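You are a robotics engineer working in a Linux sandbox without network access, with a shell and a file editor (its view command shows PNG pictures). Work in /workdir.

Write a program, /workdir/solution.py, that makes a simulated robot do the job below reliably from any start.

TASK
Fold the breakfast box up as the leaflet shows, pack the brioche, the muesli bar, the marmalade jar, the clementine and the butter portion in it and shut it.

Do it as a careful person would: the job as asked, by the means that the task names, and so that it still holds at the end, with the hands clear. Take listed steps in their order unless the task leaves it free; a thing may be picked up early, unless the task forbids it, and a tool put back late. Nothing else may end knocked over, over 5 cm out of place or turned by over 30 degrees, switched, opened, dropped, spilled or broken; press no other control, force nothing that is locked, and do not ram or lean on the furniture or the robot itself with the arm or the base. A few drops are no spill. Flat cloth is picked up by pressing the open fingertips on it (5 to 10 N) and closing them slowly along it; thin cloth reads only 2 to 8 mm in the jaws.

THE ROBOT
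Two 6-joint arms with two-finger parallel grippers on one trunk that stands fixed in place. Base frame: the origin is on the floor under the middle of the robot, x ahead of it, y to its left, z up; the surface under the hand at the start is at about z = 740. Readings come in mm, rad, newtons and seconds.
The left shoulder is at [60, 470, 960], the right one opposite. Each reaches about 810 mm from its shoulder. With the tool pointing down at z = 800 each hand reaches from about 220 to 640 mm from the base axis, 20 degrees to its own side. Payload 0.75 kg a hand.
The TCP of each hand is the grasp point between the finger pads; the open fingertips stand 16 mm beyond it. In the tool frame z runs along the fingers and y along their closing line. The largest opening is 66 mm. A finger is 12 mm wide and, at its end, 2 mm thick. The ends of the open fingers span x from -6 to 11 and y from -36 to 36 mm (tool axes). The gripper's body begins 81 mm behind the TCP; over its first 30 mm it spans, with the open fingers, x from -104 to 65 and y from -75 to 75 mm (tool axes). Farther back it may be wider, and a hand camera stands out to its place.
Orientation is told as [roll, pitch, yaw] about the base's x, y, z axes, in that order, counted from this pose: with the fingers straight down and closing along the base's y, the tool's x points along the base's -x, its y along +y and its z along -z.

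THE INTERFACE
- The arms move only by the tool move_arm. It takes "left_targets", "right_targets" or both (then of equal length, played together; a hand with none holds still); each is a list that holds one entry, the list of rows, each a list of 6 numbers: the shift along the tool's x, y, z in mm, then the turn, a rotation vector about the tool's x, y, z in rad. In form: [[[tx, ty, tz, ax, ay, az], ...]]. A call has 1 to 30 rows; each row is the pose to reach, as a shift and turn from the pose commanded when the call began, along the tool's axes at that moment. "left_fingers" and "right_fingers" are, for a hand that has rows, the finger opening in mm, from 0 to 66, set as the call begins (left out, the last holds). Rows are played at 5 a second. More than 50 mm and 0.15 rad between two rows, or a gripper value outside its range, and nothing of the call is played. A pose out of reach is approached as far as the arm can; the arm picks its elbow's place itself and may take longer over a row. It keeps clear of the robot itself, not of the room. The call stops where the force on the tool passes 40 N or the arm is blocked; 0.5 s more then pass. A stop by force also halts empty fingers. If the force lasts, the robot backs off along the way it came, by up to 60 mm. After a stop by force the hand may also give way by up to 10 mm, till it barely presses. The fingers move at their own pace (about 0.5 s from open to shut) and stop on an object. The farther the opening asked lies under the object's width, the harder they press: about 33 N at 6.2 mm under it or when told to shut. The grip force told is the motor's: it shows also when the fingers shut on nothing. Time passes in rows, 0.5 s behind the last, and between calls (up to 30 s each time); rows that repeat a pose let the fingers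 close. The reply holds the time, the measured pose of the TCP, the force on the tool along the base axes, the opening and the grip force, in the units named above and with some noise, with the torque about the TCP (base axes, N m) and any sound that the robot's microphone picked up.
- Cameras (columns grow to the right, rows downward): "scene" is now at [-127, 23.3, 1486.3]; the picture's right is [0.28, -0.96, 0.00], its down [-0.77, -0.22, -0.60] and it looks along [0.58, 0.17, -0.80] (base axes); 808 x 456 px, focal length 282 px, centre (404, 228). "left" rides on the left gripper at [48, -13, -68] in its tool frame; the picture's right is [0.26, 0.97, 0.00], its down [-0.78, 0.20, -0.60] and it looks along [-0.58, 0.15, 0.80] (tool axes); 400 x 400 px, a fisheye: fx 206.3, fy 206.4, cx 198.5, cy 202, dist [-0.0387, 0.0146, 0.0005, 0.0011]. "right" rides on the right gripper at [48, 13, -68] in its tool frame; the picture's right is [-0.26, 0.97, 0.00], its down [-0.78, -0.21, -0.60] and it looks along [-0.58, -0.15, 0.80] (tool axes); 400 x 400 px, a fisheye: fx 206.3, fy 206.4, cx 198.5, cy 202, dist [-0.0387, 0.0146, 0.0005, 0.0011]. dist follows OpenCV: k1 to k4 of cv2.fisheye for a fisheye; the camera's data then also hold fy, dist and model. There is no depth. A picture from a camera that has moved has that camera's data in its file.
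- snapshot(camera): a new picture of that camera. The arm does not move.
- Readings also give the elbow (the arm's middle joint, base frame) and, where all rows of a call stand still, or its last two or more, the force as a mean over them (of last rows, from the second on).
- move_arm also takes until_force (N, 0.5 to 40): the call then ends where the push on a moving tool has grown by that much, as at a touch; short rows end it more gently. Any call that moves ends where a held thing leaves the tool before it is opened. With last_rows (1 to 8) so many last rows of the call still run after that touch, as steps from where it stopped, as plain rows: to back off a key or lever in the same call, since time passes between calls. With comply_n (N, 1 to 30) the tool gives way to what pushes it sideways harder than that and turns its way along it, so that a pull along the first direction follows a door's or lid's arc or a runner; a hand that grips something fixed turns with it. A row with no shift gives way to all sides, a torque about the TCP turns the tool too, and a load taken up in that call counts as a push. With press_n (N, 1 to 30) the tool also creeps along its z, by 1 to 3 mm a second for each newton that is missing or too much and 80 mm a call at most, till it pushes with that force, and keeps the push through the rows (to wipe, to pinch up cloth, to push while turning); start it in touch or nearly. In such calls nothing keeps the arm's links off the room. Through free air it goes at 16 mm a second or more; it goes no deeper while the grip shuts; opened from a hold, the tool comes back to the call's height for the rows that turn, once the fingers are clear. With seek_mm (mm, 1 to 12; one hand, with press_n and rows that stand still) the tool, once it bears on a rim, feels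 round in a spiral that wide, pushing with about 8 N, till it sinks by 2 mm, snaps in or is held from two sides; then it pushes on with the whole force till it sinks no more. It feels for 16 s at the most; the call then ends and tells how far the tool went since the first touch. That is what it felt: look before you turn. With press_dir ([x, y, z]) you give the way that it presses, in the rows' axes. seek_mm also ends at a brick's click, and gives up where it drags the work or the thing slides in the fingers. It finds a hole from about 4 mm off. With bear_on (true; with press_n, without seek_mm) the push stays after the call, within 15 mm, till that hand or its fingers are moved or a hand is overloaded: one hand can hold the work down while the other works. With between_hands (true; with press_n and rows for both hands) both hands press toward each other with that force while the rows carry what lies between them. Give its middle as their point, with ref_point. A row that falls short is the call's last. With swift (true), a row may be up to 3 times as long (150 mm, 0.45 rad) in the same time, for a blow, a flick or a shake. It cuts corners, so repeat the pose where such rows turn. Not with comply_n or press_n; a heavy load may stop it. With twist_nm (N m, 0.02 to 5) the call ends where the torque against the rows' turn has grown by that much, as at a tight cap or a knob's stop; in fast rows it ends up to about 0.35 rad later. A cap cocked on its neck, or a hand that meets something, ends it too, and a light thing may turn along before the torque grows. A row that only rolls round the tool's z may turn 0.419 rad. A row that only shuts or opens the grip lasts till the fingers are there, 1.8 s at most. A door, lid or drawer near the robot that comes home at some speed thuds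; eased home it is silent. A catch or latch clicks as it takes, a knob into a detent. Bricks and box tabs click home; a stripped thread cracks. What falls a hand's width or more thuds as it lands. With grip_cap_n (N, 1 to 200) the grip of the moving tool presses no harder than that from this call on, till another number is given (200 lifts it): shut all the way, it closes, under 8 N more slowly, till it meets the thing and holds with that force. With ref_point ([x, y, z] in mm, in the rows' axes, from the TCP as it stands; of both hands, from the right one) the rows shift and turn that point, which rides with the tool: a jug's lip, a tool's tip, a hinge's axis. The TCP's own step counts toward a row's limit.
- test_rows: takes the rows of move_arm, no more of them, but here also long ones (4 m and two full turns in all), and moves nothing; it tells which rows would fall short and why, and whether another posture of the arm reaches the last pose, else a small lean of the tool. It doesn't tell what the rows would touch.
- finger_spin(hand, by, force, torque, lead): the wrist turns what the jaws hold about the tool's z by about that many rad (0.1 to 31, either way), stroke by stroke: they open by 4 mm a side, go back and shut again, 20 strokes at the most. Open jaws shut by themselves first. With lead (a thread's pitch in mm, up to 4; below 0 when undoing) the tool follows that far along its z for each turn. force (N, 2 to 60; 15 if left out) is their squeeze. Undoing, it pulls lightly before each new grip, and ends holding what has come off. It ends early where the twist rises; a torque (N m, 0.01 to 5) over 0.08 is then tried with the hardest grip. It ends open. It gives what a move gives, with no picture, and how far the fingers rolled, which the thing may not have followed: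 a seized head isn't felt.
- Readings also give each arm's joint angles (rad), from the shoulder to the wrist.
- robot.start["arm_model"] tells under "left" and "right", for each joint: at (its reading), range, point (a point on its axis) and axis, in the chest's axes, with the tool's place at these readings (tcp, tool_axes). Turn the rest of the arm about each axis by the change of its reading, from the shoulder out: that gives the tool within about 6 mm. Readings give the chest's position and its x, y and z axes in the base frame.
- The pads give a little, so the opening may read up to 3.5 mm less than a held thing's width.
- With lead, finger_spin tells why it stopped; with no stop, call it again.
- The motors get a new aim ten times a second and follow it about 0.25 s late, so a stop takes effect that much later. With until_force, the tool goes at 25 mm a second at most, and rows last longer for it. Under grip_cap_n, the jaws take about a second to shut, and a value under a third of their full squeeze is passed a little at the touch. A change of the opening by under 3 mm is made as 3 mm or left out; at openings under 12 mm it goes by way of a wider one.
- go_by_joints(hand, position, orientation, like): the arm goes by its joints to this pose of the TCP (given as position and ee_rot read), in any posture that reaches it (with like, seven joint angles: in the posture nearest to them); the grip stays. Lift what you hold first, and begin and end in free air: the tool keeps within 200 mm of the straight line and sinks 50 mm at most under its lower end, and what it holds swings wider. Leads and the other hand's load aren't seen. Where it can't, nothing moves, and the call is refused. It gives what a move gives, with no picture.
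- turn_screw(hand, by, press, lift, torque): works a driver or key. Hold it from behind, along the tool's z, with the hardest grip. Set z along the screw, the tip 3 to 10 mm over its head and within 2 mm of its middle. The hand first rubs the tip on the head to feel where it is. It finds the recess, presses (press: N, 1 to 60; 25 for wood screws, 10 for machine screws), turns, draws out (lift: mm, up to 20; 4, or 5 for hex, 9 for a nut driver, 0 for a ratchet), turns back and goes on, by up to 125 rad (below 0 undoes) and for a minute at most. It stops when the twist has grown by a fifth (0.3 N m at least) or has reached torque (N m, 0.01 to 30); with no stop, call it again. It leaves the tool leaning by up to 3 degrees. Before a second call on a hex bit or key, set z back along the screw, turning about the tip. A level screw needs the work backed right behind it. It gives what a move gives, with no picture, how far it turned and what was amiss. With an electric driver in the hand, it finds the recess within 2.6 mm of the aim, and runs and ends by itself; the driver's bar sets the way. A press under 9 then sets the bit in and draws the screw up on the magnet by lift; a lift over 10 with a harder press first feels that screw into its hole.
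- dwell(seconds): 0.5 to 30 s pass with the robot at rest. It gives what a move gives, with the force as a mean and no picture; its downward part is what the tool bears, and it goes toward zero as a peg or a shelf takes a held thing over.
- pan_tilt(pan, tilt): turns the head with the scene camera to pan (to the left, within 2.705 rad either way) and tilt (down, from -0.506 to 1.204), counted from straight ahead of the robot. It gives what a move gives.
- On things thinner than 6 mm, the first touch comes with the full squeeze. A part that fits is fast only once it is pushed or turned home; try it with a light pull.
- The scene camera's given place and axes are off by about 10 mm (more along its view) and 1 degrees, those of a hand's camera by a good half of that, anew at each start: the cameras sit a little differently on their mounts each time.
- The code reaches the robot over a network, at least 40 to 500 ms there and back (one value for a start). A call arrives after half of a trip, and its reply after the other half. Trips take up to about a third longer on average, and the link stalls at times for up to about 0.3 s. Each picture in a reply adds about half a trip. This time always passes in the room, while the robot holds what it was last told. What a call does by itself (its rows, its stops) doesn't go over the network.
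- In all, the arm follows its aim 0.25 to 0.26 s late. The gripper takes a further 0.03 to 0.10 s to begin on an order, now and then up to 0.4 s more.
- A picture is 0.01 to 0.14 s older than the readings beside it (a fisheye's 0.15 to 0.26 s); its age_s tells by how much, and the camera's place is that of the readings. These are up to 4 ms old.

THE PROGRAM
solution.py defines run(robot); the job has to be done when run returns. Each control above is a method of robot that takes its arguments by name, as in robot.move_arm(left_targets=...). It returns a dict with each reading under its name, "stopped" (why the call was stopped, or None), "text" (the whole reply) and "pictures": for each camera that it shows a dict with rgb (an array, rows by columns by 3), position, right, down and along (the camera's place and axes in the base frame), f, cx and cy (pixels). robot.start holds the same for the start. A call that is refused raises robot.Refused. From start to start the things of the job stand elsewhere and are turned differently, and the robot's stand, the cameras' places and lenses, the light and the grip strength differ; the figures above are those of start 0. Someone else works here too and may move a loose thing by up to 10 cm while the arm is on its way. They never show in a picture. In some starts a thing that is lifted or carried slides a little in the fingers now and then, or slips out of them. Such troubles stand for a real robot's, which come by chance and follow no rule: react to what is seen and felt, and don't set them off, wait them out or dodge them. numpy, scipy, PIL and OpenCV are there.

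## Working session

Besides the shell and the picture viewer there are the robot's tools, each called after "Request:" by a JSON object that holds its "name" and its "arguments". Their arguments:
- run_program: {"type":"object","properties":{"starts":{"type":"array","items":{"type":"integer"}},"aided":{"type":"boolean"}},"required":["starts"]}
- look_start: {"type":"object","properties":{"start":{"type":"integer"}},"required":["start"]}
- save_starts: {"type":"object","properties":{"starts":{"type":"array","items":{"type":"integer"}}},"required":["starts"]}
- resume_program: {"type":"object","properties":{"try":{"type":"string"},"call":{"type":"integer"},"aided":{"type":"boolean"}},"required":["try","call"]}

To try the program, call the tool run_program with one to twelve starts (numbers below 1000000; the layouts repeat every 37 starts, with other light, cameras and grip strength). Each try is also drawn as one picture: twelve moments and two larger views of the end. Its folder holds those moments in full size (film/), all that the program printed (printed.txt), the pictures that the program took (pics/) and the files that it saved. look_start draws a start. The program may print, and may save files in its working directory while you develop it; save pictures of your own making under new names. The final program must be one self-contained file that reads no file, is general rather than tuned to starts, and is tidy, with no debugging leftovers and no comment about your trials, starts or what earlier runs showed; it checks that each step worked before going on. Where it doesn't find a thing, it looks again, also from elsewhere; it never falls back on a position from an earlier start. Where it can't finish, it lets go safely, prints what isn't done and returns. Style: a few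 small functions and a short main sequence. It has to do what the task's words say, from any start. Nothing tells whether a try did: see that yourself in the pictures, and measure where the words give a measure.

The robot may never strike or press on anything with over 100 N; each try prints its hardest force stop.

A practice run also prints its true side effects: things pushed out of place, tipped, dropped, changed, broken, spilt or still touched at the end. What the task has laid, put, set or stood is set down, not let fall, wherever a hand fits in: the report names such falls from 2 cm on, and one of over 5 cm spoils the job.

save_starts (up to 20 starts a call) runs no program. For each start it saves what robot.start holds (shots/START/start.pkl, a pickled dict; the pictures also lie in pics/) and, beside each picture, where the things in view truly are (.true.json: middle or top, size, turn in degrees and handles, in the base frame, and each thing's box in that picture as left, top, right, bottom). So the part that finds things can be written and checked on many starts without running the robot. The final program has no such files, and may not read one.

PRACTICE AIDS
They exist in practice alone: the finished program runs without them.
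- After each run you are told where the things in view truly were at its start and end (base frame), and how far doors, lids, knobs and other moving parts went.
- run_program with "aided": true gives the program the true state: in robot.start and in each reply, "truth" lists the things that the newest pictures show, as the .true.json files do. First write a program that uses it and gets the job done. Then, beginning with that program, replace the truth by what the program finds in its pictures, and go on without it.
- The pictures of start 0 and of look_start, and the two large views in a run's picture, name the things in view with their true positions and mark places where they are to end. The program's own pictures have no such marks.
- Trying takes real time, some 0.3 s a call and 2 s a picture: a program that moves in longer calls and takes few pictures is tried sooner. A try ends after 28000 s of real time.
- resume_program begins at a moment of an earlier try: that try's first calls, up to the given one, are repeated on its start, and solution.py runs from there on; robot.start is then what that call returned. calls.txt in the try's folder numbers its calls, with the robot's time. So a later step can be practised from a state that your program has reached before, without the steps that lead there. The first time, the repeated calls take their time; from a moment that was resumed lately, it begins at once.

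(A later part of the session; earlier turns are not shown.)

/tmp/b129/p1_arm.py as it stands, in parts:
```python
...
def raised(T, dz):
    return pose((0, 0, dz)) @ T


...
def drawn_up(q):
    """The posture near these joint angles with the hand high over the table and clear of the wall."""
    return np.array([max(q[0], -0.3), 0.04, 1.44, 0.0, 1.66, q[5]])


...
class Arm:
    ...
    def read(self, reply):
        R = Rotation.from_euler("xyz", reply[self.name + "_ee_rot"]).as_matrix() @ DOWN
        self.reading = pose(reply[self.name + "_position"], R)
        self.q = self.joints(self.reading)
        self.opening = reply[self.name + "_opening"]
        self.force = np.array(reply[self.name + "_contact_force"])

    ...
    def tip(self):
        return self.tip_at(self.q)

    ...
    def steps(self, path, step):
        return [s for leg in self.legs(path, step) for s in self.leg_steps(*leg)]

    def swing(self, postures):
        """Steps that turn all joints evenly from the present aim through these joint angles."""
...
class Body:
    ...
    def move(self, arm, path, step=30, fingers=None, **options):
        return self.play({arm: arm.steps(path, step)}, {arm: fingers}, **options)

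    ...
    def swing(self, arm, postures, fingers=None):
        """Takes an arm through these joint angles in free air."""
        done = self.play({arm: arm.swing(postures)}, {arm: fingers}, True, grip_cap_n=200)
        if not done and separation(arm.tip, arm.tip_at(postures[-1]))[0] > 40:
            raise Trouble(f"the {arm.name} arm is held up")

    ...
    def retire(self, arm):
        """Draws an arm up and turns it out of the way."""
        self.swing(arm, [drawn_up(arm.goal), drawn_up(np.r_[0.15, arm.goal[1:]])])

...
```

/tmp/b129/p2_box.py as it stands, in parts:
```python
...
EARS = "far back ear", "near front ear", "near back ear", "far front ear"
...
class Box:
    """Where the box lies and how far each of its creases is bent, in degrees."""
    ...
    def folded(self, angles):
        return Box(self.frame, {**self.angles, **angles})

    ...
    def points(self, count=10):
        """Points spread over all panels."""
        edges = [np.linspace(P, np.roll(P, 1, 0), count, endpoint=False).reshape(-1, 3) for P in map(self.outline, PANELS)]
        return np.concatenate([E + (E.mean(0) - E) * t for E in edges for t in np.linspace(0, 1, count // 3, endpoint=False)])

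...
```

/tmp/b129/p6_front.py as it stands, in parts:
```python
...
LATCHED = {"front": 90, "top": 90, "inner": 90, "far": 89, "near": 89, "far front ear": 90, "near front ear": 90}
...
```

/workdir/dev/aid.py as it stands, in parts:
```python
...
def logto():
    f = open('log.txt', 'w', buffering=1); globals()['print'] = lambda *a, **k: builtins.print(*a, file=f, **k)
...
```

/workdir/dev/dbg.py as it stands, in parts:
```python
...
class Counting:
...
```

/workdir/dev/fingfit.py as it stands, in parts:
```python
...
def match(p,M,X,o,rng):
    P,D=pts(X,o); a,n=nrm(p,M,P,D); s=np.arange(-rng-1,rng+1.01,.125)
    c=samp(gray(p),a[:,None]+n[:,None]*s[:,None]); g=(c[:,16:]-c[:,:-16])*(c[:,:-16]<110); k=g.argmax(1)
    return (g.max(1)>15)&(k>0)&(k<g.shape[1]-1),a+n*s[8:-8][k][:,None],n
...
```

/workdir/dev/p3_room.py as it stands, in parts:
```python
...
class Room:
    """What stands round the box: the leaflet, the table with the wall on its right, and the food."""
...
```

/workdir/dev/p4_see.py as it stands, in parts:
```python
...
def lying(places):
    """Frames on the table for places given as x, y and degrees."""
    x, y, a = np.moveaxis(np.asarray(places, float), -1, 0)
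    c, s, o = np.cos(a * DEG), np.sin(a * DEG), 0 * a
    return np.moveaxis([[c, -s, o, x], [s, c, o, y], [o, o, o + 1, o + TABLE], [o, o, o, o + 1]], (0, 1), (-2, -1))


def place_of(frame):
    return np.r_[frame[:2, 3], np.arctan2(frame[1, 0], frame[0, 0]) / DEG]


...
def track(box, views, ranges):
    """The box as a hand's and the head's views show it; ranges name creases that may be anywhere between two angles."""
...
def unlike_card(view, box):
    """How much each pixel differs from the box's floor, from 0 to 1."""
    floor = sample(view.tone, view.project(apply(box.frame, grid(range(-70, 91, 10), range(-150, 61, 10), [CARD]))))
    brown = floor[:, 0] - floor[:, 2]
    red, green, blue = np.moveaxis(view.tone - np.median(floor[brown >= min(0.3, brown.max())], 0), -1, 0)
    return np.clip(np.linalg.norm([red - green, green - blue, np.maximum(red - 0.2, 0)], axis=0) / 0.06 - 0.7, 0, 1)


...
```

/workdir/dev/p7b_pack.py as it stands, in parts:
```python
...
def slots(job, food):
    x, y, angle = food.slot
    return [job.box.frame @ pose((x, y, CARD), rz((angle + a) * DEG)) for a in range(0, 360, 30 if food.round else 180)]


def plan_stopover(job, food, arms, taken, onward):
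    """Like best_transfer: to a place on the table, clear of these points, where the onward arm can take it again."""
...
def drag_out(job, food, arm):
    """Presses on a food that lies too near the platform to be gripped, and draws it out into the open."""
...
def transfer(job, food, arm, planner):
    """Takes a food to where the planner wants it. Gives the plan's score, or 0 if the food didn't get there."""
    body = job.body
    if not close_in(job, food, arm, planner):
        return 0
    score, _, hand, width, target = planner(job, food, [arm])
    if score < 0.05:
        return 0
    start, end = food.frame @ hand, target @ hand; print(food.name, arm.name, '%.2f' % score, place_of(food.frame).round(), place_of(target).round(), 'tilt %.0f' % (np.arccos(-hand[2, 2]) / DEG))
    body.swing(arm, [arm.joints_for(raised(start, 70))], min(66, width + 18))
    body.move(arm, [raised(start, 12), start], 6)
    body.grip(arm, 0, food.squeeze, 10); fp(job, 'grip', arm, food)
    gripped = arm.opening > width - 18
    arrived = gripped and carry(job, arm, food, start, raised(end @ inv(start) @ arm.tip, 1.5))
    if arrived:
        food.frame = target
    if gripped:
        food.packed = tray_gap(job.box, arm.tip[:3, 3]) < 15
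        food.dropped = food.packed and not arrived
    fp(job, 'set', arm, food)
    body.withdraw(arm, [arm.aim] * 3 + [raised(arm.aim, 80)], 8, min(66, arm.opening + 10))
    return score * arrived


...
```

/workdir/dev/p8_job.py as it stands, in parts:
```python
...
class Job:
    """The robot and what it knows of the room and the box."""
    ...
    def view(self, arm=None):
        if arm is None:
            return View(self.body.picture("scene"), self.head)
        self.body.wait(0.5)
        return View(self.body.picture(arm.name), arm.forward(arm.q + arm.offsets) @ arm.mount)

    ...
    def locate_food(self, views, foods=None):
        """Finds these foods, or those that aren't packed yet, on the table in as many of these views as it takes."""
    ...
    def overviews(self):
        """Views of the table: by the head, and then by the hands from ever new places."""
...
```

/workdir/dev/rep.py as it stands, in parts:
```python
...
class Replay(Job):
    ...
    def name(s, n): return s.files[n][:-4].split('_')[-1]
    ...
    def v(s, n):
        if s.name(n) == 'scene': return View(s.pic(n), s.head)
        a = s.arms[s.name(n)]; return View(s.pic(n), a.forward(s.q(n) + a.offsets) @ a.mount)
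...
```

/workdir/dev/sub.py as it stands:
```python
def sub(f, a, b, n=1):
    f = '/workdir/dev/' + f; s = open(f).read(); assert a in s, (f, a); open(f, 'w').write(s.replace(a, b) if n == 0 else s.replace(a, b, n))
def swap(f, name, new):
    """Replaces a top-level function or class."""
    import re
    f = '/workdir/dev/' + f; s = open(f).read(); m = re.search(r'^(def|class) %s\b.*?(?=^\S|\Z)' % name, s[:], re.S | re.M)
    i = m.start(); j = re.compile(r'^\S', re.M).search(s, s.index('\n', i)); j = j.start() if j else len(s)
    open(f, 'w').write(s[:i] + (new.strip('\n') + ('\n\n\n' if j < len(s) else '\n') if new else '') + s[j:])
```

```bash
cd /workdir/dev; python - <<'E'
from sub import sub, swap
sub('p4_see.py', "np.clip(np.linalg.norm([red - green, green - blue, np.maximum(red - 0.2, 0)], axis=0) / 0.06 - 0.7, 0, 1)", "np.clip((np.linalg.norm([red - green, green - blue, np.maximum(red - 0.08, 0)], axis=0) - 0.11) / 0.04, 0, 1)")
E
cd ..; python dev/callof.py 129_start112 712 721; cat dev/p7_lid.py; cat dev/p6_front.py | tail -50
```

```text
677 1796.7 snapshot | 678 1798.5 m | 679 1801.7 m | 680 1805.8 m | 681 1812.6 m | 682 1816.9 m | 683 1820.3 m | 684 1823.9 m | 685 1824.2 snapshot | 686 1824.7 snapshot


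# ---------------------------------------------------------------- the back wall and the lid

def plan_hold_front(y, heading):
    return plan_hold("front", pose((0, 0, 3.5)) @ gripping(30, y, heading))


def plan_tip_back(box):
    """The tray is tipped onto its back wall, which the table keeps flat."""
    crease, hand = box.crease("back"), plan_hold_front(0, 180)(box)[0]
    return np.array([crease @ bent(-a) @ inv(crease) @ hand for a in np.linspace(0, 92, 20)])


def plan_wing(wing):
    x = outward(wing)[0]
    return plan_fold(wing, gripping(37, -54 * x, 105 * x), None, 172)


def plan_flap(box):
    """The lid is lowered while its flap is bent, so that the hand can follow."""
    stages = np.linspace((box.angles["back"], box.angles["flap"]), (28, 135), 25)
    return np.array([box.folded({"back": back}).crease("flap") @ bent(a) @ gripping(30, 0, 160) for back, a in stages])


FRONT_HANDLES = {plan_hold_front(0, heading): take_panel for heading in (180, 205)}
FRONT_HOLDS = [plan_hold_front(20, heading) for heading in (205, 218)]


def raise_back(job):
    body, arm = job.body, job.body.right
    for _ in range(3):
        place_box(job, [(arm, plan_tip_back)], FRONT_HANDLES, later={"back": 15})
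        path = take_panel(job, arm, plan_tip_back)
        body.move(arm, [(T, -UP * max(0, i - 13)) for i, T in enumerate(path)], 20); rp(body, 'tipped', arm)
        body.wait(15)
        body.move(arm, list(path[::-1]), 20)
        job.box.angles["back"] = 30
        let_go(job, arm, 40)
        job.look(arm, {"back": (0, 60)})
        if job.box.angles["back"] > 20:
            return
    raise Trouble("the back wall doesn't come up")


def fold_lid_edges(job):
    body, left, right = job.body, job.body.left, job.body.right
    wings = [(wing, plan_wing(wing), 8, 89) for wing in ("near wing", "far wing")]
    for name, plan, seconds, rest in wings + [("flap", plan_flap, 5, 79)]:
        if name in job.creased:
            continue
        place_box(job, [(left, *FRONT_HOLDS), (right, plan)], FRONT_HANDLES)
        body.retire(right)
        hold = take_panel(job, left, job.room.easiest(job.box, left, *FRONT_HOLDS))[0]
        body.move(left, [(hold, -8 * UP)])
        crease_panel(job, name, plan, seconds, rest)
        let_go(job, left, 40)
        body.retire(left)


def pushing_lid(box, angle):
    """The right hand and its force where it has turned the lid this far from flat."""
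    back, reach = min(angle, 90), np.interp(angle, (30, 90, 110, 125, 150), (150, 110, 60, 60, 120))
    p = apply(bent(back), (58, 0, 0)) + apply(bent(angle), (reach, 0, -1.5))
    force = np.interp(angle, (30, 90, 110), (0, 2, 4)) * bent(angle)[:3, 2]
    crease = box.crease("back")
    return crease @ across(p, np.interp(angle, (30, 90, 150), (82, 45, 0))), crease[:3, :3] @ force


def plan_shut(box):
    return np.array([pushing_lid(box, angle)[0] for angle in range(25, 181, 5)])


def plan_tuck(box):
    """The left fingertips stop the tray, rise before the flap, push it in and go down with it."""
    return np.array([box.crease("front") @ across((x, 0, z), 58) @ pose(R=rz(90 * DEG))
                     for x, z in ((4, 45), (30, 55), (30, 118), (0, 113), (-29, 102), (-21, 74))])


def push_lid(job):
    """The right hand pushes the lid over, and the left one tucks the flap in as it comes down."""
    body, left, right = job.body, job.body.left, job.body.right
    tuck = arrive(job, left, plan_tuck, 20)
    body.move(left, tuck[:1], 10)
    flip = FLIPS[np.argmax(job.room.eases(right, plan_shut(job.box)))]
    arrive(job, right, plan_shut, 0, flip=flip, look=False)

    def pushes(*angles):
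        return [(T @ flip, force) for T, force in (pushing_lid(job.box, angle) for angle in angles)]
    body.move(right, pushes(*range(25, 154, 4)), 12); rp(body, 'pushed', right)
    body.move(left, tuck[1:-1], 8); rp(body, 'tuck', left)
    body.together({left: tuck[-1:], right: pushes(167)}, 4); rp(body, 'down', left)
    body.withdraw(left, [backed(tuck[-1], 60)], 10)
    if body.move(right, pushes(170), 4) and right.tip[2, 3] < right.aim[2, 3] + 2:
        rp(body, 'entered', right)
        home = pushes(180)[0][0]
        body.move(right, pushes(177) + [(home, -8 * UP)] * 8, 4)
    rp(body, 'home', right)
    body.withdraw(right, [right.aim, raised(right.aim, 80)], 10)


def shut_lid(job):
    body = job.body
    for _ in range(4):
        place_box(job, [(body.right, plan_shut), (body.left, plan_tuck)], FRONT_HANDLES)
        body.retire(body.right)
        push_lid(job)
        body.retire(body.right)
        body.retire(body.left)
        job.box = track_lid(job.box, job.view()); print('lid', job.box.angles['back'], job.box.angles['lid'])
        if job.box.angles["lid"] > 85:
            return
    raise Trouble("the lid doesn't stay shut")
            return


def latch_front(job, hold):
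    """Presses the ridge down while the left fingers keep the walls together. Tells whether the tabs clicked."""
    body, left, right = job.body, job.body.left, job.body.right
    job.box, body.clicked = job.box.folded(LATCHED), False
    ridge = reach_ridge(job, -75)
    for _ in range(4):
        body.move(left, [hold] * 6, 5, 0, grip_cap_n=6); st(job, 'soft', left)
        if not bear_down(body, right, ridge, 34):
            body.withdraw(right, [ridge, backed(ridge, 40)])
            ridge = reach_ridge(job, -75)
            continue
        st(job, 'borne', right)
        body.grip(left, 13, rows=15); st(job, 'o13', left)
        if body.clicked:
            break
    body.withdraw(left, [hold] * 3 + [raised(backed(hold, 60), 25)], 10, 24); st(job, 'out', left)
    body.retire(left); st(job, 'gone', right)
    body.withdraw(right, [ridge, backed(ridge, 60)])
    return body.clicked


def front_holds(job, pinched):
    """Looks whether the front wall is latched, which it can only be after a pinch, or how far it has sprung open."""
    views = [job.view(job.body.right), job.view()]
    latched = track(job.box.folded(LATCHED), views, {})
    job.box = likeliest([latched] * pinched + [latched.folded(angles) for angles in SPRUNG], views); print('front', job.box.angles['front'], job.box.angles['inner'])
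    return job.box.angles["front"] > 80


def fold_front(job):
    left, right = job.body.left, job.body.right
    for _ in range(3):
        place_box(job, [(left, plan_plough), (right, plan_steady), (right, plan_press(-75)), (right, plan_press(40))],
                  side_handles("far", "near"))
        hold = roll_front(job)
        pinched = 6 < left.opening < 14
        let_go(job, right)
        if pinched and latch_front(job, hold):
            seat_front(job, 40)
            seat_front(job, -40)
        else:
            let_go(job, left, 66, 80)
            job.body.retire(left)
        if front_holds(job, pinched):
            return
        job.look(right, {"near": (50, 95), "inner": (-40, 100), "front": (0, 90)})
    raise Trouble("the front wall doesn't latch")
```

```bash
cd /workdir; cat > /tmp/a.py <<'E'
import base64
def state(r, food):
    return dict(cal=[(a.offsets, a.mount) for a in r.arms.values()], box=(r.box.frame, r.box.angles), head=r.head, room=(r.room.leaflet, r.room.table), food=food)
out = {}
r = Replay('129_start112')
box = Box(lying((440,-165,0))).folded({**LATCHED, **dict.fromkeys(EARS,87), 'near':89,'far':89,'back':30,'near wing':89,'far wing':89,'flap':79})
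r.box = track(box, [r.v(720)], {}); print(place_of(r.box.frame))
out[112] = state(r, {f.name: (slots(r, f)[0], True, f.name == 'muesli bar') if f.name != 'brioche' else (None, False, False) for f in r.room.food})
r = Replay('129_start121'); out[121] = state(r, {f.name: (None, False, False) for f in r.room.food})
open('/workdir/dev/st71.py','w').write('ST = %r\n' % base64.b64encode(pickle.dumps(out)))
E
python dev/rep.py /tmp/a.py; cat > dev/e71.py <<'E'
def load(robot, key):
    import base64; logto(); s = pickle.loads(base64.b64decode(ST))[key]; job = Job(Counting(robot))
    for a, c in zip(job.body.arms, s['cal']): a.offsets, a.mount = c
    job.box, job.head, job.gauge, job.room = Box(*s['box']), s['head'], np.eye(4), Room(*s['room'])
    for f in job.room.food: f.frame, f.packed, f.dropped = s['food'][f.name]
    for a in job.body.arms:
        for q0 in (0.3, 0.15, 0.3, 0.15): job.body.swing(a, [drawn_up(np.r_[q0, a.goal[1:]])])
    return job
E
cat > dev/e72.py <<'E'
def run(robot):
    steps(load(robot, 112), pack, shut_lid)
E
./mk dev/st71.py dev/e71.py dev/e72.py
```

```text
[ 437.6 -163.5    6.7]
```

Request:
{"name": "resume_program", "arguments": {"try": "129_start112", "call": 684, "aided": true}}

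```text
start 112: the program ran to its end; ended at 2159 s after 125 calls; force stops 0; side effects: bb bar was dropped, not set down; muesli bar was let fall 6 cm into its place; picture: runs/134_start112/film.png
truly, at the start (base frame, mm): breakfast box middle [452.0, -145.0, 741.0], turned 169.0 degrees; brioche middle [305.0, 127.0, 757.0], turned -62.0 degrees; breakfast box inside top [451.0, -147.0, 743.0], turned 169.0 degrees; muesli bar middle [440.0, 258.0, 749.0], turned -86.0 degrees; marmalade jar middle [509.0, 284.0, 760.0], turned 15.0 degrees; clementine middle [574.0, 181.0, 759.0], turned 60.0 degrees; butter portion middle [498.0, 153.0, 748.0], turned 16.0 degrees; breakfast box right side middle [323.0, -120.0, 741.0], turned to 0.0 degrees (shut 90.0, open 0.0); breakfast box right front ear middle [347.0, 0.0, 741.0], turned to -0.0 degrees (shut 90.0, open 0.0); breakfast box front wall middle [476.0, -22.0, 741.0], turned to -0.0 degrees (shut 90.0, open 0.0); breakfast box right back ear middle [300.0, -240.0, 741.0], turned to 0.0 degrees (shut 90.0, open 0.0); breakfast box wall top middle [482.0, 10.0, 741.0], turned to -0.0 degrees (shut 90.0, open 0.0); breakfast box inner wall middle [488.0, 41.0, 741.0], turned to -0.0 degrees (shut 90.0, open 0.0); breakfast box back wall middle [427.0, -269.0, 741.0], turned to -0.0 degrees (shut 90.0, open 0.0); breakfast box left side middle [580.0, -171.0, 741.0], turned to 0.0 degrees (shut 90.0, open 0.0); breakfast box left front ear middle [603.0, -50.0, 741.0], turned to -0.0 degrees (shut 90.0, open 0.0)
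truly, at the end (base frame, mm): breakfast box inside top [439.0, -167.0, 743.0], turned -174.0 degrees; breakfast box back wall middle [449.0, -262.0, 771.0], turned to 87.8 degrees (shut 90.0, open 0.0); breakfast box right back ear middle [377.0, -266.0, 771.0], turned to 89.5 degrees (shut 90.0, open 0.0); breakfast box left back ear middle [521.0, -250.0, 771.0], turned to 89.5 degrees (shut 90.0, open 0.0); breakfast box lid middle [439.0, -172.0, 798.0], turned to 92.9 degrees (shut 90.0, open 0.0); name card middle [364.0, 627.0, 766.0], turned -84.0 degrees; name card middle [316.0, 621.0, 766.0], turned -84.0 degrees; breakfast box right lid wing middle [342.0, -180.0, 775.0], turned to 88.3 degrees (shut 90.0, open 0.0); breakfast box right side middle [338.0, -176.0, 771.0], turned to 89.7 degrees (shut 90.0, open 0.0); card holder middle [340.0, 624.0, 748.0], turned -84.0 degrees; breakfast box left lid wing middle [536.0, -158.0, 775.0], turned to 88.4 degrees (shut 90.0, open 0.0); hopper lid middle [477.0, 656.0, 756.0], turned -84.0 degrees; breakfast box left side middle [540.0, -154.0, 771.0], turned to 89.7 degrees (shut 90.0, open 0.0); breakfast box wall top middle [428.0, -72.0, 800.0], turned to 82.1 degrees (shut 90.0, open 0.0)
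truly, parts that move: breakfast box right side turns from 90 (shut) to 0 (open) degrees: 0 at the start, 0 to 89.7 on the way, 89.7 at the end; breakfast box right front ear turns from 90 (shut) to 0 (open) degrees: -0 at the start, -0 to 89.6 on the way, 89.6 at the end; breakfast box front wall turns from 90 (shut) to 0 (open) degrees: -0 at the start, -0 to 89.6 on the way, 89.6 at the end; breakfast box right back ear turns from 90 (shut) to 0 (open) degrees: 0 at the start, 0 to 89.5 on the way, 89.5 at the end; breakfast box wall top turns from 90 (shut) to 0 (open) degrees: -0 at the start, -0 to 82.2 on the way, 82.1 at the end; breakfast box inner wall turns from 90 (shut) to 0 (open) degrees: -0 at the start, -0 to 97.1 on the way, 97.1 at the end; breakfast box back wall turns from 90 (shut) to 0 (open) degrees: -0 at the start, -0 to 87.8 on the way, 87.8 at the end; breakfast box left side turns from 90 (shut) to 0 (open) degrees: 0 at the start, 0 to 89.7 on the way, 89.7 at the end
```

```bash
cd /workdir; cut -c1-200 runs/134_start112/log.txt; ls runs/134_start112/pics/*.png | xargs -n1 basename | tr '\n' ' '
```

```text
== pack 8 t=1834
frame [ 438. -164.    7.] foot 3.0 [1.1, 3.3] 0s
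  food 16 brio H 0.28 [ 0.2 -1.8  1.3]
  food 19 mues H 0.61 [ 2.3 -2.1 -2.4]
muesli bar right 2.85 [ 434. -137.   76.] [ 428. -164. -173.] tilt 0
grip hand[27.  5. -2.] box[-2. 29. 11.] yaw72 tilt165 g2.8 e[0 0 0] F[2 2 3] o36 box[437, -163, 741] 6 t0 near=90 inner=97 front=90 top=82 far=90 nearBE=86 back=30 farBE=86 
  !! stopped in row 4 (right hand): the held thing left the tool; the commanded pose is now the measured one
set hand[24.  4. 40.] box[-2. 27. 12.] yaw73 tilt178 g0.0 e[0 0 0] F[2 1 1] o6 box[437, -163, 741] 6 t0 
  food 31 brio H 0.31 [ 0.2 -1.8 -0.1]
  food 35 mues H 0.47 [ 0.3 -1.6 -1.5]
muesli bar right 2.93 [ 432. -139.   79.] [ 428. -164. -173.] tilt 0
grip hand[-25.  -5.  -1.] box[-3. 27. 12.] yaw74 tilt178 g5.3 e[2 1 2] F[ 1 -1  2] o37 box[437, -163, 741] 6 t0 
  !! stopped in row 8 (right hand): the held thing left the tool; the commanded pose is now the measured one
set hand[-1. -0. 80.] box[-7.  4. 11.] yaw83 tilt165 g0.1 e[0 0 0] F[2 1 1] o15 box[437, -163, 741] 6 t0 
  food 47 brio H 0.28 [-0.3 -1.8  1.3]
  food 51 mues H 0.82 [-1.   2.6  0.4]
muesli bar right 2.95 [ 429. -157.   90.] [ 428. -164. -173.] tilt 12
grip hand[-4. -1. -4.] box[-8.  4. 11.] yaw83 tilt165 g3.7 e[ 1  0 -1] F[1 0 3] o32 box[437, -163, 741] 6 t0 
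  look 59 box[437, -163, 741] 6 t0 
set hand[-3.  1. -4.] box[-8.  2. 13.] yaw-0 tilt164 g3.3 e[0 0 0] F[1 1 2] o32 box[437, -163, 741] 6 t0 
  food 68 brio H 0.33 [-0.3 -2.3  1.3]
  food 71 brio H 0.34 [-0.8 -2.7  2.8]
brioche left 0.77 [240. 112. -65.] [320.  40.  30.] tilt 18
grip hand[  0.  -0. -10.] box[-164.  299.   17.] yaw-74 tilt178 g3.8 e[-1  2 -3] F[ 2 -5  3] o51 box[437, -163, 741] 6 t0 flap=79 nearW=89 farW=89 
set hand[ 1. -1. -8.] box[-93. 218.  17.] yaw24 tilt178 g1.3 e[1 2 0] F[ 0 -1  4] o50 box[437, -163, 741] 6 t0 
  food 82 brio S 0.34 [-0.8 -2.   0.1]
  food 86 brio H 0.23 [ 6.4  1.9 -2.1]
  food 90 brio H 0.32 [-0.3 -2.   6. ]
  food 93 brio H 0.34 [-0.8 -1.  -2.1]
brioche right 2.96 [318.  41.  29.] [ 427. -224.    7.] tilt 0
grip hand[ -2.   1. -11.] box[-94. 219.  17.] yaw24 tilt178 g3.1 e[-1  0 -5] F[-2 -4  2] o52 box[437, -163, 741] 6 t0 
  look 101 box[437, -163, 741] 6 t0 
set hand[  0.   0. -10.] box[-20. -59.  20.] yaw1 tilt178 g3.4 e[-1 -1 -1] F[-1 -1  5] o52 box[437, -163, 741] 6 t0 nearFE=90 
  food 105 mues S 0.00 [ 454.9 -112.9   -8.2]
  food 105 butt S 0.00 [-301.8  507.7   62.5]
  food 105 clem S 0.02 [ 221.1 -214.1    0. ]
  food 105 marm S 0.02 [213.5 -45.8   0. ]
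  food 105 brio S 0.28 [-92.3 136.4 -80.6]
== shut_lid 105 t=2095
frame [ 437. -163.    7.] foot 3.0 [1.0, 2.1, 3.3] 0s
  look 112 box[437, -163, 741] 6 t0 
pushed e[-2  2 -4] F[-6 -7  0] o0 box[437, -161, 741] 6 t0 lid=66 
tuck e[ 7  6 -4] F[-6  9  2] o20 box[437, -161, 741] 6 t0 flap=112 lid=71 
down e[ 6  4 -4] F[1 1 2] o20 box[439, -165, 741] 6 t0 flap=108 lid=83 
entered e[ 0  0 -3] F[-1  0  4] o0 box[439, -165, 741] 6 t0 lid=85 flap=93 
home e[-1 -2 -4] F[-1  0 15] o0 box[439, -165, 741] 6 t0 lid=93 flap=87 
lid 88 92
== end 125 t=2158
759_scene.png 761_scene.png 762_scene.png 765_left.png 769_right.png 776_scene.png 777_scene.png 780_left.png 785_right.png 792_scene.png 793_scene.png 796_left.png 801_right.png 808_right.png 809_scene.png 813_scene.png 814_scene.png 817_left.png 821_left.png 831_scene.png 832_scene.png 835_left.png 839_left.png 843_right.png 850_right.png 851_scene.png 855_scene.png 856_scene.png 861_left.png 862_scene.png 875_scene.png 
```

```bash
cd /workdir; python - <<'E'
import re, glob, collections, numpy as np
R = collections.defaultdict(list); slides=[]
for f in sorted(glob.glob('runs/1[1-3]?_*/log.txt')):
    L = open(f).read().split('\n'); name=None; g=None; lost=False
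    for l in L:
        m = re.match(r'(brioche|muesli bar|marmalade jar|clementine|butter portion) (left|right).* tilt (\d+)', l)
        if m: name=m[1]; tilt=int(m[3]); g=None; lost=False
        if 'left the tool' in l: lost=True
        m = re.match(r'(grip|set) hand\[(.*?)\].* g([\d.]+) e\[(.*?)\].* o(\d+)', l)
        if m and name:
            v = np.array(m[2].split(), float)
            if m[1]=='grip': g=v; gf=float(m[3]); o=int(m[5]); e=m[4]
            elif g is not None and o>15:
                R[name].append((g[2], gf, lost, float(e.split()[2])))
                if not lost and np.abs(v-g).max()>2.5: slides.append((f.split('/')[1], name[:4], g.tolist(), (v-g).tolist(), gf))
for k,a in R.items():
    a=np.array(a); print(k, len(a), 'depth', np.percentile(a[:,0],[0,10,50,90,100]), 'force', np.percentile(a[:,1],[0,10,50,90,100]), 'ez', np.percentile(a[:,3],[0,10,50,90,100]), 'lost', a[a[:,2]>0][:,:2].tolist())
for s in slides: print(*s)
E
```

```text
brioche 105 depth [-14. -12. -10.  -8.  -6.] force [1.6  2.3  3.6  4.96 5.7 ] ez [-8. -6. -4. -1.  1.] lost [[-10.0, 3.0], [-11.0, 3.7], [-10.0, 5.0]]
butter portion 85 depth [-10.   -7.6  -6.   -3.    0. ] force [1.4 2.7 3.6 4.6 5.4] ez [-8.  -5.6 -4.  -1.   2. ] lost [[-6.0, 4.1], [-0.0, 3.2]]
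muesli bar 103 depth [-10.  -9.  -6.  -4.   0.] force [2.   2.8  3.7  5.02 6.3 ] ez [-7. -6. -3. -1.  2.] lost [[-9.0, 5.1], [-2.0, 2.8], [-1.0, 5.3]]
marmalade jar 93 depth [-16.  -13.  -11.   -7.2   0. ] force [5.7  6.12 7.3  8.1  9.2 ] ez [-9.  -7.  -5.  -1.2  6. ] lost [[-11.0, 7.0], [-11.0, 5.8]]
clementine 84 depth [-17. -15. -12. -10.  -9.] force [2.  2.7 3.9 4.8 5.7] ez [-8. -7. -4. -2.  1.] lost [[-11.0, 2.0]]
111_start12 clem [0.0, 1.0, -11.0] [3.0, -1.0, -2.0] 4.3
111_start12 mues [-4.0, -1.0, -7.0] [3.0, -1.0, 1.0] 3.9
111_start13 mues [5.0, -1.0, -7.0] [-3.0, 3.0, -1.0] 4.5
111_start14 clem [4.0, 2.0, -13.0] [-4.0, -1.0, -5.0] 3.2
111_start14 mues [-1.0, -1.0, -6.0] [-3.0, 0.0, 0.0] 2.7
111_start14 marm [-4.0, -2.0, -13.0] [3.0, 1.0, 0.0] 8.1
111_start15 brio [-4.0, -1.0, -10.0] [4.0, 1.0, 0.0] 2.4
111_start15 butt [10.0, 0.0, -7.0] [-4.0, -1.0, 2.0] 4.5
111_start15 marm [1.0, -1.0, -12.0] [-3.0, 2.0, 1.0] 9.2
111_start15 mues [6.0, 1.0, -7.0] [-3.0, 1.0, 1.0] 4.1
111_start15 brio [-3.0, -0.0, -7.0] [3.0, -2.0, 1.0] 3.3
111_start15 brio [4.0, 2.0, -12.0] [-4.0, -1.0, -1.0] 3.2
111_start16 brio [-1.0, 1.0, -9.0] [3.0, -1.0, 0.0] 5.2
111_start2 clem [4.0, -2.0, -13.0] [0.0, 4.0, 1.0] 4.0
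111_start2 butt [-1.0, -2.0, -3.0] [3.0, 3.0, 1.0] 3.7
111_start2 brio [-1.0, -0.0, -10.0] [3.0, 0.0, -1.0] 5.6
111_start3 marm [5.0, 1.0, -12.0] [-3.0, -1.0, 0.0] 7.4
111_start3 marm [-1.0, 2.0, -8.0] [0.0, -3.0, 1.0] 6.6
114_start19 mues [-3.0, -3.0, -8.0] [86.0, 213.0, 2.0] 2.5
114_start23 clem [3.0, 0.0, -10.0] [-3.0, 0.0, 1.0] 4.2
114_start25 mues [2.0, -1.0, -3.0] [-4.0, 3.0, -3.0] 6.0
114_start25 marm [3.0, -4.0, -9.0] [0.0, 4.0, 3.0] 7.2
114_start25 butt [3.0, 1.0, -5.0] [-3.0, 0.0, 2.0] 3.6
114_start25 butt [-6.0, 0.0, -7.0] [3.0, 1.0, -1.0] 3.4
114_start26 clem [3.0, 0.0, -12.0] [-3.0, 0.0, 3.0] 3.1
114_start26 butt [-1.0, 2.0, -6.0] [-1.0, -3.0, 3.0] 2.8
114_start26 brio [0.0, 0.0, -7.0] [3.0, 1.0, 1.0] 2.7
114_start26 mues [-0.0, 0.0, -5.0] [3.0, 1.0, 2.0] 2.0
114_start26 mues [3.0, 1.0, -10.0] [-3.0, 1.0, 2.0] 4.4
114_start26 marm [6.0, 0.0, -7.0] [-6.0, 2.0, 1.0] 8.3
119_start28 butt [5.0, -2.0, -8.0] [-2.0, 3.0, 1.0] 2.9
119_start30 brio [6.0, -1.0, -11.0] [-3.0, -1.0, 0.0] 3.5
119_start30 butt [4.0, 2.0, -2.0] [2.0, -3.0, 0.0] 3.6
119_start30 clem [-1.0, 1.0, -9.0] [-3.0, -1.0, 0.0] 4.6
119_start30 butt [-1.0, -3.0, -5.0] [2.0, 4.0, -2.0] 3.8
119_start30 brio [6.0, -3.0, -10.0] [1.0, 4.0, -5.0] 4.6
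119_start30 mues [-1.0, 2.0, -5.0] [2.0, -3.0, -3.0] 3.6
119_start30 marm [2.0, 1.0, -11.0] [-1.0, -1.0, 3.0] 8.1
119_start30 marm [1.0, -2.0, -9.0] [-1.0, 2.0, -3.0] 8.0
119_start32 marm [3.0, 1.0, -12.0] [-3.0, -1.0, 2.0] 5.8
119_start33 mues [5.0, -2.0, -4.0] [1.0, 3.0, 1.0] 4.1
119_start33 marm [-1.0, 1.0, -11.0] [-3.0, 0.0, 1.0] 6.2
119_start35 butt [-1.0, -1.0, -1.0] [-3.0, 2.0, 0.0] 2.1
119_start7 butt [4.0, 1.0, -6.0] [-110.0, -236.0, 5.0] 2.7
122_start41 brio [0.0, 1.0, -8.0] [-3.0, -2.0, 1.0] 3.4
122_start41 marm [-3.0, 0.0, -9.0] [2.0, -2.0, 3.0] 7.8
122_start41 clem [0.0, -0.0, -10.0] [-4.0, 0.0, 1.0] 4.1
122_start42 brio [0.0, 2.0, -13.0] [-2.0, -3.0, 0.0] 3.3
122_start43 marm [-2.0, -0.0, -11.0] [-1.0, 3.0, -1.0] 5.7
122_start45 clem [-0.0, -1.0, -10.0] [0.0, 3.0, 1.0] 2.8
122_start45 marm [1.0, -0.0, -11.0] [3.0, -1.0, 0.0] 7.6
122_start51 mues [8.0, -1.0, -7.0] [0.0, 3.0, -1.0] 3.6
122_start51 marm [5.0, 1.0, -10.0] [-3.0, -1.0, 0.0] 7.0
122_start53 clem [1.0, 1.0, -11.0] [0.0, -1.0, -3.0] 2.7
122_start53 butt [-2.0, 3.0, -7.0] [-152.0, -261.0, 2.0] 2.8
122_start53 mues [-8.0, -1.0, -5.0] [3.0, 0.0, -1.0] 5.5
122_start55 mues [-2.0, 1.0, -9.0] [-1.0, -3.0, 0.0] 3.4
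122_start55 clem [2.0, 1.0, -13.0] [0.0, -1.0, -3.0] 4.4
122_start61 clem [-2.0, 1.0, -12.0] [1.0, -3.0, 0.0] 3.3
122_start61 mues [1.0, 0.0, -5.0] [3.0, 0.0, 0.0] 3.4
122_start61 clem [-0.0, 0.0, -10.0] [1.0, 0.0, -3.0] 3.9
122_start61 butt [2.0, -2.0, -7.0] [1.0, 3.0, 0.0] 3.0
127_start58 butt [-5.0, 0.0, -3.0] [0.0, -1.0, -3.0] 3.9
127_start58 mues [2.0, -0.0, -5.0] [-3.0, 0.0, 0.0] 3.9
127_start60 butt [-3.0, 1.0, -7.0] [1.0, 0.0, 3.0] 4.2
127_start64 brio [-1.0, 1.0, -8.0] [4.0, 0.0, 0.0] 3.9
127_start64 mues [-7.0, -1.0, -8.0] [3.0, 0.0, 0.0] 3.3
127_start86 clem [4.0, -1.0, -13.0] [-4.0, -1.0, -3.0] 4.8
127_start86 butt [7.0, -3.0, -7.0] [-3.0, 1.0, 1.0] 2.6
127_start86 marm [1.0, -1.0, -12.0] [3.0, 2.0, -1.0] 6.3
127_start86 mues [2.0, -1.0, -6.0] [-3.0, 1.0, -2.0] 5.2
127_start86 mues [-0.0, 1.0, -7.0] [1.0, -3.0, 0.0] 3.5
127_start86 brio [1.0, 1.0, -12.0] [-6.0, -3.0, 0.0] 3.6
127_start89 brio [-3.0, -1.0, -11.0] [6.0, 1.0, -2.0] 2.3
127_start89 butt [12.0, 0.0, -7.0] [-4.0, -1.0, 3.0] 2.8
127_start89 clem [2.0, -2.0, -11.0] [-3.0, 0.0, 0.0] 4.1
127_start89 marm [3.0, -1.0, -11.0] [-4.0, -1.0, 1.0] 6.9
127_start89 mues [6.0, 1.0, -7.0] [-5.0, 0.0, 1.0] 3.3
127_start89 brio [-6.0, 0.0, -9.0] [3.0, -2.0, 1.0] 4.9
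127_start89 brio [-5.0, -2.0, -10.0] [3.0, 4.0, -2.0] 4.4
```

```bash
cd /workdir/dev; python - <<'E'
from sub import sub, swap
sub('p7b_pack.py', """    body.move(arm, [raised(start, 12), start], 6)
""", """    body.move(arm, [raised(start, 12), start], 6)
    body.move(arm, [raised(start, np.clip(start[2, 3] - 3 - arm.tip[2, 3], -6, 0))], 3)
""")
E
cd ..; ./mk dev/st71.py dev/e71.py dev/e72.py
```

```text
(no output)
```

Request:
{"name": "resume_program", "arguments": {"try": "129_start112", "call": 684, "aided": true}}

```text
start 112: the program ran to its end; ended at 2239 s after 163 calls; force stops 0; side effects: bb bar was dropped, not set down; muesli bar was let fall 6 cm into its place; picture: runs/135_start112/film.png
truly, at the start (base frame, mm): breakfast box middle [452.0, -145.0, 741.0], turned 169.0 degrees; brioche middle [305.0, 127.0, 757.0], turned -62.0 degrees; breakfast box inside top [451.0, -147.0, 743.0], turned 169.0 degrees; muesli bar middle [440.0, 258.0, 749.0], turned -86.0 degrees; marmalade jar middle [509.0, 284.0, 760.0], turned 15.0 degrees; clementine middle [574.0, 181.0, 759.0], turned 60.0 degrees; butter portion middle [498.0, 153.0, 748.0], turned 16.0 degrees; breakfast box right side middle [323.0, -120.0, 741.0], turned to 0.0 degrees (shut 90.0, open 0.0); breakfast box right front ear middle [347.0, 0.0, 741.0], turned to -0.0 degrees (shut 90.0, open 0.0); breakfast box front wall middle [476.0, -22.0, 741.0], turned to -0.0 degrees (shut 90.0, open 0.0); breakfast box right back ear middle [300.0, -240.0, 741.0], turned to 0.0 degrees (shut 90.0, open 0.0); breakfast box wall top middle [482.0, 10.0, 741.0], turned to -0.0 degrees (shut 90.0, open 0.0); breakfast box inner wall middle [488.0, 41.0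, 741.0], turned to -0.0 degrees (shut 90.0, open 0.0); breakfast box back wall middle [427.0, -269.0, 741.0], turned to -0.0 degrees (shut 90.0, open 0.0); breakfast box left side middle [580.0, -171.0, 741.0], turned to 0.0 degrees (shut 90.0, open 0.0); breakfast box left front ear middle [603.0, -50.0, 741.0], turned to -0.0 degrees (shut 90.0, open 0.0)
truly, at the end (base frame, mm): breakfast box inside top [437.0, -159.0, 743.0], turned -174.0 degrees; breakfast box back wall middle [448.0, -254.0, 771.0], turned to 87.8 degrees (shut 90.0, open 0.0); breakfast box right back ear middle [376.0, -258.0, 771.0], turned to 89.5 degrees (shut 90.0, open 0.0); breakfast box left back ear middle [519.0, -242.0, 771.0], turned to 89.5 degrees (shut 90.0, open 0.0); breakfast box lid middle [438.0, -164.0, 799.0], turned to 92.7 degrees (shut 90.0, open 0.0); name card middle [364.0, 627.0, 766.0], turned -84.0 degrees; name card middle [316.0, 621.0, 766.0], turned -84.0 degrees; breakfast box right lid wing middle [341.0, -172.0, 776.0], turned to 88.5 degrees (shut 90.0, open 0.0); card holder middle [340.0, 624.0, 748.0], turned -84.0 degrees; breakfast box right side middle [336.0, -169.0, 771.0], turned to 89.7 degrees (shut 90.0, open 0.0); hopper lid middle [477.0, 656.0, 756.0], turned -84.0 degrees; breakfast box left lid wing middle [534.0, -150.0, 776.0], turned to 88.8 degrees (shut 90.0, open 0.0); breakfast box left side middle [538.0, -146.0, 771.0], turned to 89.7 degrees (shut 90.0, open 0.0)
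truly, parts that move: breakfast box right side turns from 90 (shut) to 0 (open) degrees: 0 at the start, 0 to 89.7 on the way, 89.7 at the end; breakfast box right front ear turns from 90 (shut) to 0 (open) degrees: -0 at the start, -0 to -0 on the way, -0 at the end; breakfast box front wall turns from 90 (shut) to 0 (open) degrees: -0 at the start, -0 to 89.6 on the way, 89.6 at the end; breakfast box right back ear turns from 90 (shut) to 0 (open) degrees: 0 at the start, 0 to 89.5 on the way, 89.5 at the end; breakfast box wall top turns from 90 (shut) to 0 (open) degrees: -0 at the start, -0 to 82.2 on the way, 81.9 at the end; breakfast box inner wall turns from 90 (shut) to 0 (open) degrees: -0 at the start, -0 to 97.3 on the way, 97.3 at the end; breakfast box back wall turns from 90 (shut) to 0 (open) degrees: -0 at the start, -0 to 87.8 on the way, 87.8 at the end; breakfast box left side turns from 90 (shut) to 0 (open) degrees: 0 at the start, 0 to 89.7 on the way, 89.7 at the end
```

```bash
cd /workdir; cut -c1-200 runs/135_start112/log.txt | grep -v food | head -20; cat > dev/e73.py <<'E'
def trial(job):
    body = job.body; food = job.room.food[1]
    for _ in range(3):
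        print([f.name for f in job.locate_food(job.overviews())], place_of(food.frame))
        score, arm, *_ = plan_stopover(job, food, body.arms, job.box.points(), body.right); print('plan', score)
        if score >= 0.1:
            print(transfer(job, food, arm, partial(plan_stopover, taken=job.box.points(), onward=body.right))); body.retire(arm); break
        drag_out(job, food, body.left); body.retire(body.left)
    job.view()
def run(robot):
    steps(load(robot, 121), trial)
E
./mk dev/st71.py dev/e71.py dev/e73.py
```

```text
== pack 8 t=1834
frame [ 438. -164.    7.] foot 3.0 [1.1, 3.3] 0s
muesli bar right 2.87 [ 431. -137.   78.] [ 428. -164. -173.] tilt 0
grip hand[-27.  -7.  -7.] box[-3. 29. 11.] yaw70 tilt165 g3.0 e[ 0 -1  0] F[1 0 2] o37 box[437, -163, 741] 6 t0 inner=97 near=90 front=90 top=82 far=90 nearBE=86 back=30 farBE=86 
  !! stopped in row 4 (right hand): the held thing left the tool; the commanded pose is now the measured one
set hand[-27.  -3.  28.] box[-7. 30. 11.] yaw74 tilt165 g0.0 e[0 0 0] F[-1  0  0] o10 box[437, -163, 741] 6 t0 
muesli bar right 2.93 [ 429. -138.   82.] [ 427. -164. -173.] tilt 0
grip hand[-28.  -5.  -6.] box[-5. 29. 11.] yaw79 tilt165 g3.7 e[2 0 1] F[ 0 -2  3] o35 box[437, -163, 741] 6 t0 
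  !! stopped in row 5 (right hand): the held thing left the tool; the commanded pose is now the measured one
set hand[-25.   1.  44.] box[-7. 30. 11.] yaw82 tilt165 g0.1 e[0 0 0] F[4 3 0] o8 box[437, -163, 741] 6 t0 
muesli bar right 2.86 [ 430. -137.   91.] [ 427. -164. -173.] tilt 0
grip hand[-25.  -4.  -7.] box[-7. 30. 11.] yaw89 tilt165 g4.9 e[ 0  2 -1] F[-3 -2  6] o35 box[437, -163, 741] 6 t0 
  !! stopped in row 5 (right hand): the held thing left the tool; the commanded pose is now the measured one
set hand[-21.  -4.  45.] box[-5. 27. 11.] yaw89 tilt165 g0.1 e[0 0 0] F[4 3 1] o0 box[437, -163, 741] 6 t0 
muesli bar right 2.86 [ 429. -140.  -85.] [ 428. -164.    7.] tilt 0
grip hand[-30.  -5.  -7.] box[-9. 28. 11.] yaw-87 tilt165 g5.6 e[ 1 -1 -1] F[-2 -1  3] o34 box[437, -163, 741] 6 t0 
  !! stopped in row 9 (right hand): the held thing left the tool; the commanded pose is now the measured one
set hand[-1. -3. 77.] box[-3.  1. 12.] yaw-80 tilt178 g0.2 e[0 0 0] F[2 2 0] o12 box[437, -163, 741] 6 t0 
muesli bar right 2.92 [ 428. -145.  -71.] [ 428. -164.    7.] tilt 12
grip hand[-19.  -1. -10.] box[-5.  1. 11.] yaw-80 tilt165 g4.1 e[-1  1  0] F[-2 -1  5] o32 box[437, -163, 741] 6 t0 
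```

Request:
{"name": "resume_program", "arguments": {"try": "129_start121", "call": 74, "aided": true}}

```text
start 121: the program ran to its end; ended at 616 s after 153 calls; force stops 0; side effects: none; picture: runs/136_start121/film.png
truly, at the start (base frame, mm): breakfast box middle [264.0, -195.0, 741.0], turned 165.0 degrees; brioche middle [520.0, 138.0, 757.0], turned -144.0 degrees; breakfast box inside top [263.0, -197.0, 743.0], turned 165.0 degrees; muesli bar middle [335.0, 146.0, 749.0], turned 98.0 degrees; marmalade jar middle [547.0, -38.0, 760.0], turned 106.0 degrees; clementine middle [412.0, 190.0, 759.0], turned 159.0 degrees; butter portion middle [246.0, 107.0, 748.0], turned 156.0 degrees; breakfast box front wall middle [297.0, -74.0, 741.0], turned to -0.0 degrees (shut 90.0, open 0.0); breakfast box wall top middle [305.0, -43.0, 741.0], turned to -0.0 degrees (shut 90.0, open 0.0); breakfast box left front ear middle [422.0, -111.0, 741.0], turned to -0.0 degrees (shut 90.0, open 0.0); breakfast box inner wall middle [314.0, -12.0, 741.0], turned to -0.0 degrees (shut 90.0, open 0.0); breakfast box left side middle [390.0, -230.0, 741.0], turned to 0.0 degrees (shut 90.0, open 0.0); breakfast box right front ear middle [170.0, -42.0, 741.0], turned to -0.0 degrees (shut 90.0, open 0.0); breakfast box right side middle [138.0, -161.0, 741.0], turned to 0.0 degrees (shut 90.0, open 0.0); breakfast box back wall middle [230.0, -316.0, 741.0], turned to -0.0 degrees (shut 90.0, open 0.0); breakfast box left back ear middle [357.0, -348.0, 741.0], turned to 0.0 degrees (shut 90.0, open 0.0)
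truly, at the end (base frame, mm): breakfast box middle [264.0, -195.0, 741.0], turned 165.0 degrees; brioche middle [520.0, 138.0, 757.0], turned -144.0 degrees; breakfast box inside top [263.0, -197.0, 743.0], turned 165.0 degrees; muesli bar middle [492.0, 282.0, 749.0], turned -1.0 degrees; marmalade jar middle [547.0, -38.0, 760.0], turned 106.0 degrees; clementine middle [412.0, 190.0, 759.0], turned 159.0 degrees; butter portion middle [161.0, 137.0, 748.0], turned 157.0 degrees; leaflet middle [623.0, -339.0, 873.0], turned -83.0 degrees; breakfast box left back ear middle [357.0, -348.0, 741.0], turned to 0.0 degrees (shut 90.0, open 0.0); name card middle [325.0, 567.0, 766.0], turned -92.0 degrees; breakfast box left lid wing middle [314.0, -468.0, 741.0], turned to 0.0 degrees (shut 90.0, open 0.0); hopper lid middle [442.0, 581.0, 756.0], turned -92.0 degrees; name card middle [278.0, 568.0, 766.0], turned -92.0 degrees; card holder middle [301.0, 568.0, 748.0], turned -92.0 degrees; breakfast box left side middle [390.0, -230.0, 741.0], turned to 0.0 degrees (shut 90.0, open 0.0); breakfast box back wall middle [230.0, -316.0, 741.0], turned to -0.0 degrees (shut 90.0, open 0.0)
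truly, parts that move: breakfast box front wall turns from 90 (shut) to 0 (open) degrees: -0 at the start, -0 to -0 on the way, -0 at the end; breakfast box wall top turns from 90 (shut) to 0 (open) degrees: -0 at the start, -0 to -0 on the way, -0 at the end; breakfast box left front ear turns from 90 (shut) to 0 (open) degrees: -0 at the start, -0 to -0 on the way, -0 at the end; breakfast box inner wall turns from 90 (shut) to 0 (open) degrees: -0 at the start, -0 to -0 on the way, -0 at the end; breakfast box left side turns from 90 (shut) to 0 (open) degrees: 0 at the start, 0 to 0 on the way, 0 at the end; breakfast box right front ear turns from 90 (shut) to 0 (open) degrees: -0 at the start, -0 to -0 on the way, -0 at the end; breakfast box right side turns from 90 (shut) to 0 (open) degrees: 0 at the start, 0 to 0 on the way, 0 at the end; breakfast box back wall turns from 90 (shut) to 0 (open) degrees: -0 at the start, -0 to -0 on the way, -0 at the end
```

```bash
cd /workdir; cut -c1-200 runs/136_start121/log.txt | head -50
```

```text
== trial 8 t=189
  food 9 butt S 0.02 [254.5 145.3 -61.2]
  food 13 butt H 0.02 [ 15.2   3.7 -61.9]
  food 17 butt H 0.03 [202.5 120.2 -33.8]
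  food 21 butt H 0.07 [  0.3 -78.6 -61.9]
  food 25 butt H 0.15 [ 7.5 -2.6 -1.9]
  food 29 butt H 0.26 [ 5.1 -3.   5.5]
  food 33 butt H 0.24 [  9.4  -4.  -36.7]
  food 37 butt H 0.01 [  -3.6 -120.5  -44.9]
  food 41 butt H 0.02 [310.3 111.6  18.1]
  food 45 butt H 0.13 [135.1 -65.1 -27.1]
  food 49 butt H 0.51 [ 6.5 -2.6  1.8]
['muesli bar', 'clementine', 'marmalade jar', 'brioche', 'butter portion'] [180.5 133.4 -22.2]
plan -0.6776549318012273
  food 53 butt H 0.49 [ 7.  -2.6  0.3]
dragged hand[-50.   1. 139.] box[-183.  294.    8.] yaw-10 tilt0 g0.1 e[-1  3 -2] F[ 2 -1 -3] o12 box[264, -195, 741] -15 t0 
  food 57 butt S 0.02 [261.5 144.3 -57.2]
  food 61 butt H 0.00 [261.  147.7  21.3]
  food 65 butt H 0.07 [  4.9 103.4 -64.6]
  food 69 butt H 0.01 [ 15.4 -58.9  69.4]
  food 73 butt H 0.09 [ 18.3  -4.  -75. ]
  food 77 butt H 0.03 [233.6 117.8 -57.2]
  food 81 butt H 0.11 [ 15.4  -4.5 -35. ]
  food 85 butt H 0.19 [ 277.4 -380.   -37.2]
  food 89 butt H 0.02 [313.5 112.   19.8]
  food 93 butt H 0.03 [366.  119.3  36.1]
  food 97 butt H 0.44 [  9.2  -4.  -15. ]
['muesli bar', 'clementine', 'marmalade jar', 'brioche', 'butter portion'] [176.2 132.  -40. ]
plan -1.5724542706796398
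  food 101 butt H 0.42 [ 8.7 -8.3  8.7]
dragged hand[-55.  -7. 145.] box[-188.  294.    8.] yaw-8 tilt0 g0.1 e[ 2  2 -1] F[ 6 -6 -5] o12 box[264, -195, 741] -15 t0 
  food 105 butt S 0.02 [266.5 143.3 -59.2]
  food 109 butt H 0.04 [23.3 -9.3 45.2]
  food 113 butt H 0.00 [ 17.6 157.3 -10.3]
  food 117 butt H 0.05 [ 11.8 -80.1 -79.2]
  food 121 butt H 0.06 [ 19.5  -0.2 -65.1]
  food 125 butt H 0.05 [147.1  94.2  80.8]
  food 129 butt H 0.00 [-103.8 -478.8  -85.9]
  food 133 butt H 0.01 [266.  141.9  59.3]
  food 137 butt H 0.02 [318.5 111.5  15.6]
  food 141 butt H 0.04 [338.2 115.4  26.7]
  food 145 butt H 0.18 [ 14.7  -1.1 -25.1]
['muesli bar', 'clementine', 'marmalade jar', 'brioche'] [175.7 127.7 -16.3]
plan -0.9135448489936727
  food 149 butt H 0.40 [10.3 -4.5  4.5]
dragged hand[-53.  -0. 144.] box[-189.  294.    8.] yaw-8 tilt0 g0.1 e[-1  3 -2] F[ 0  0 -2] o12 box[264, -195, 741] -15 t0 
== end 153 t=615
```

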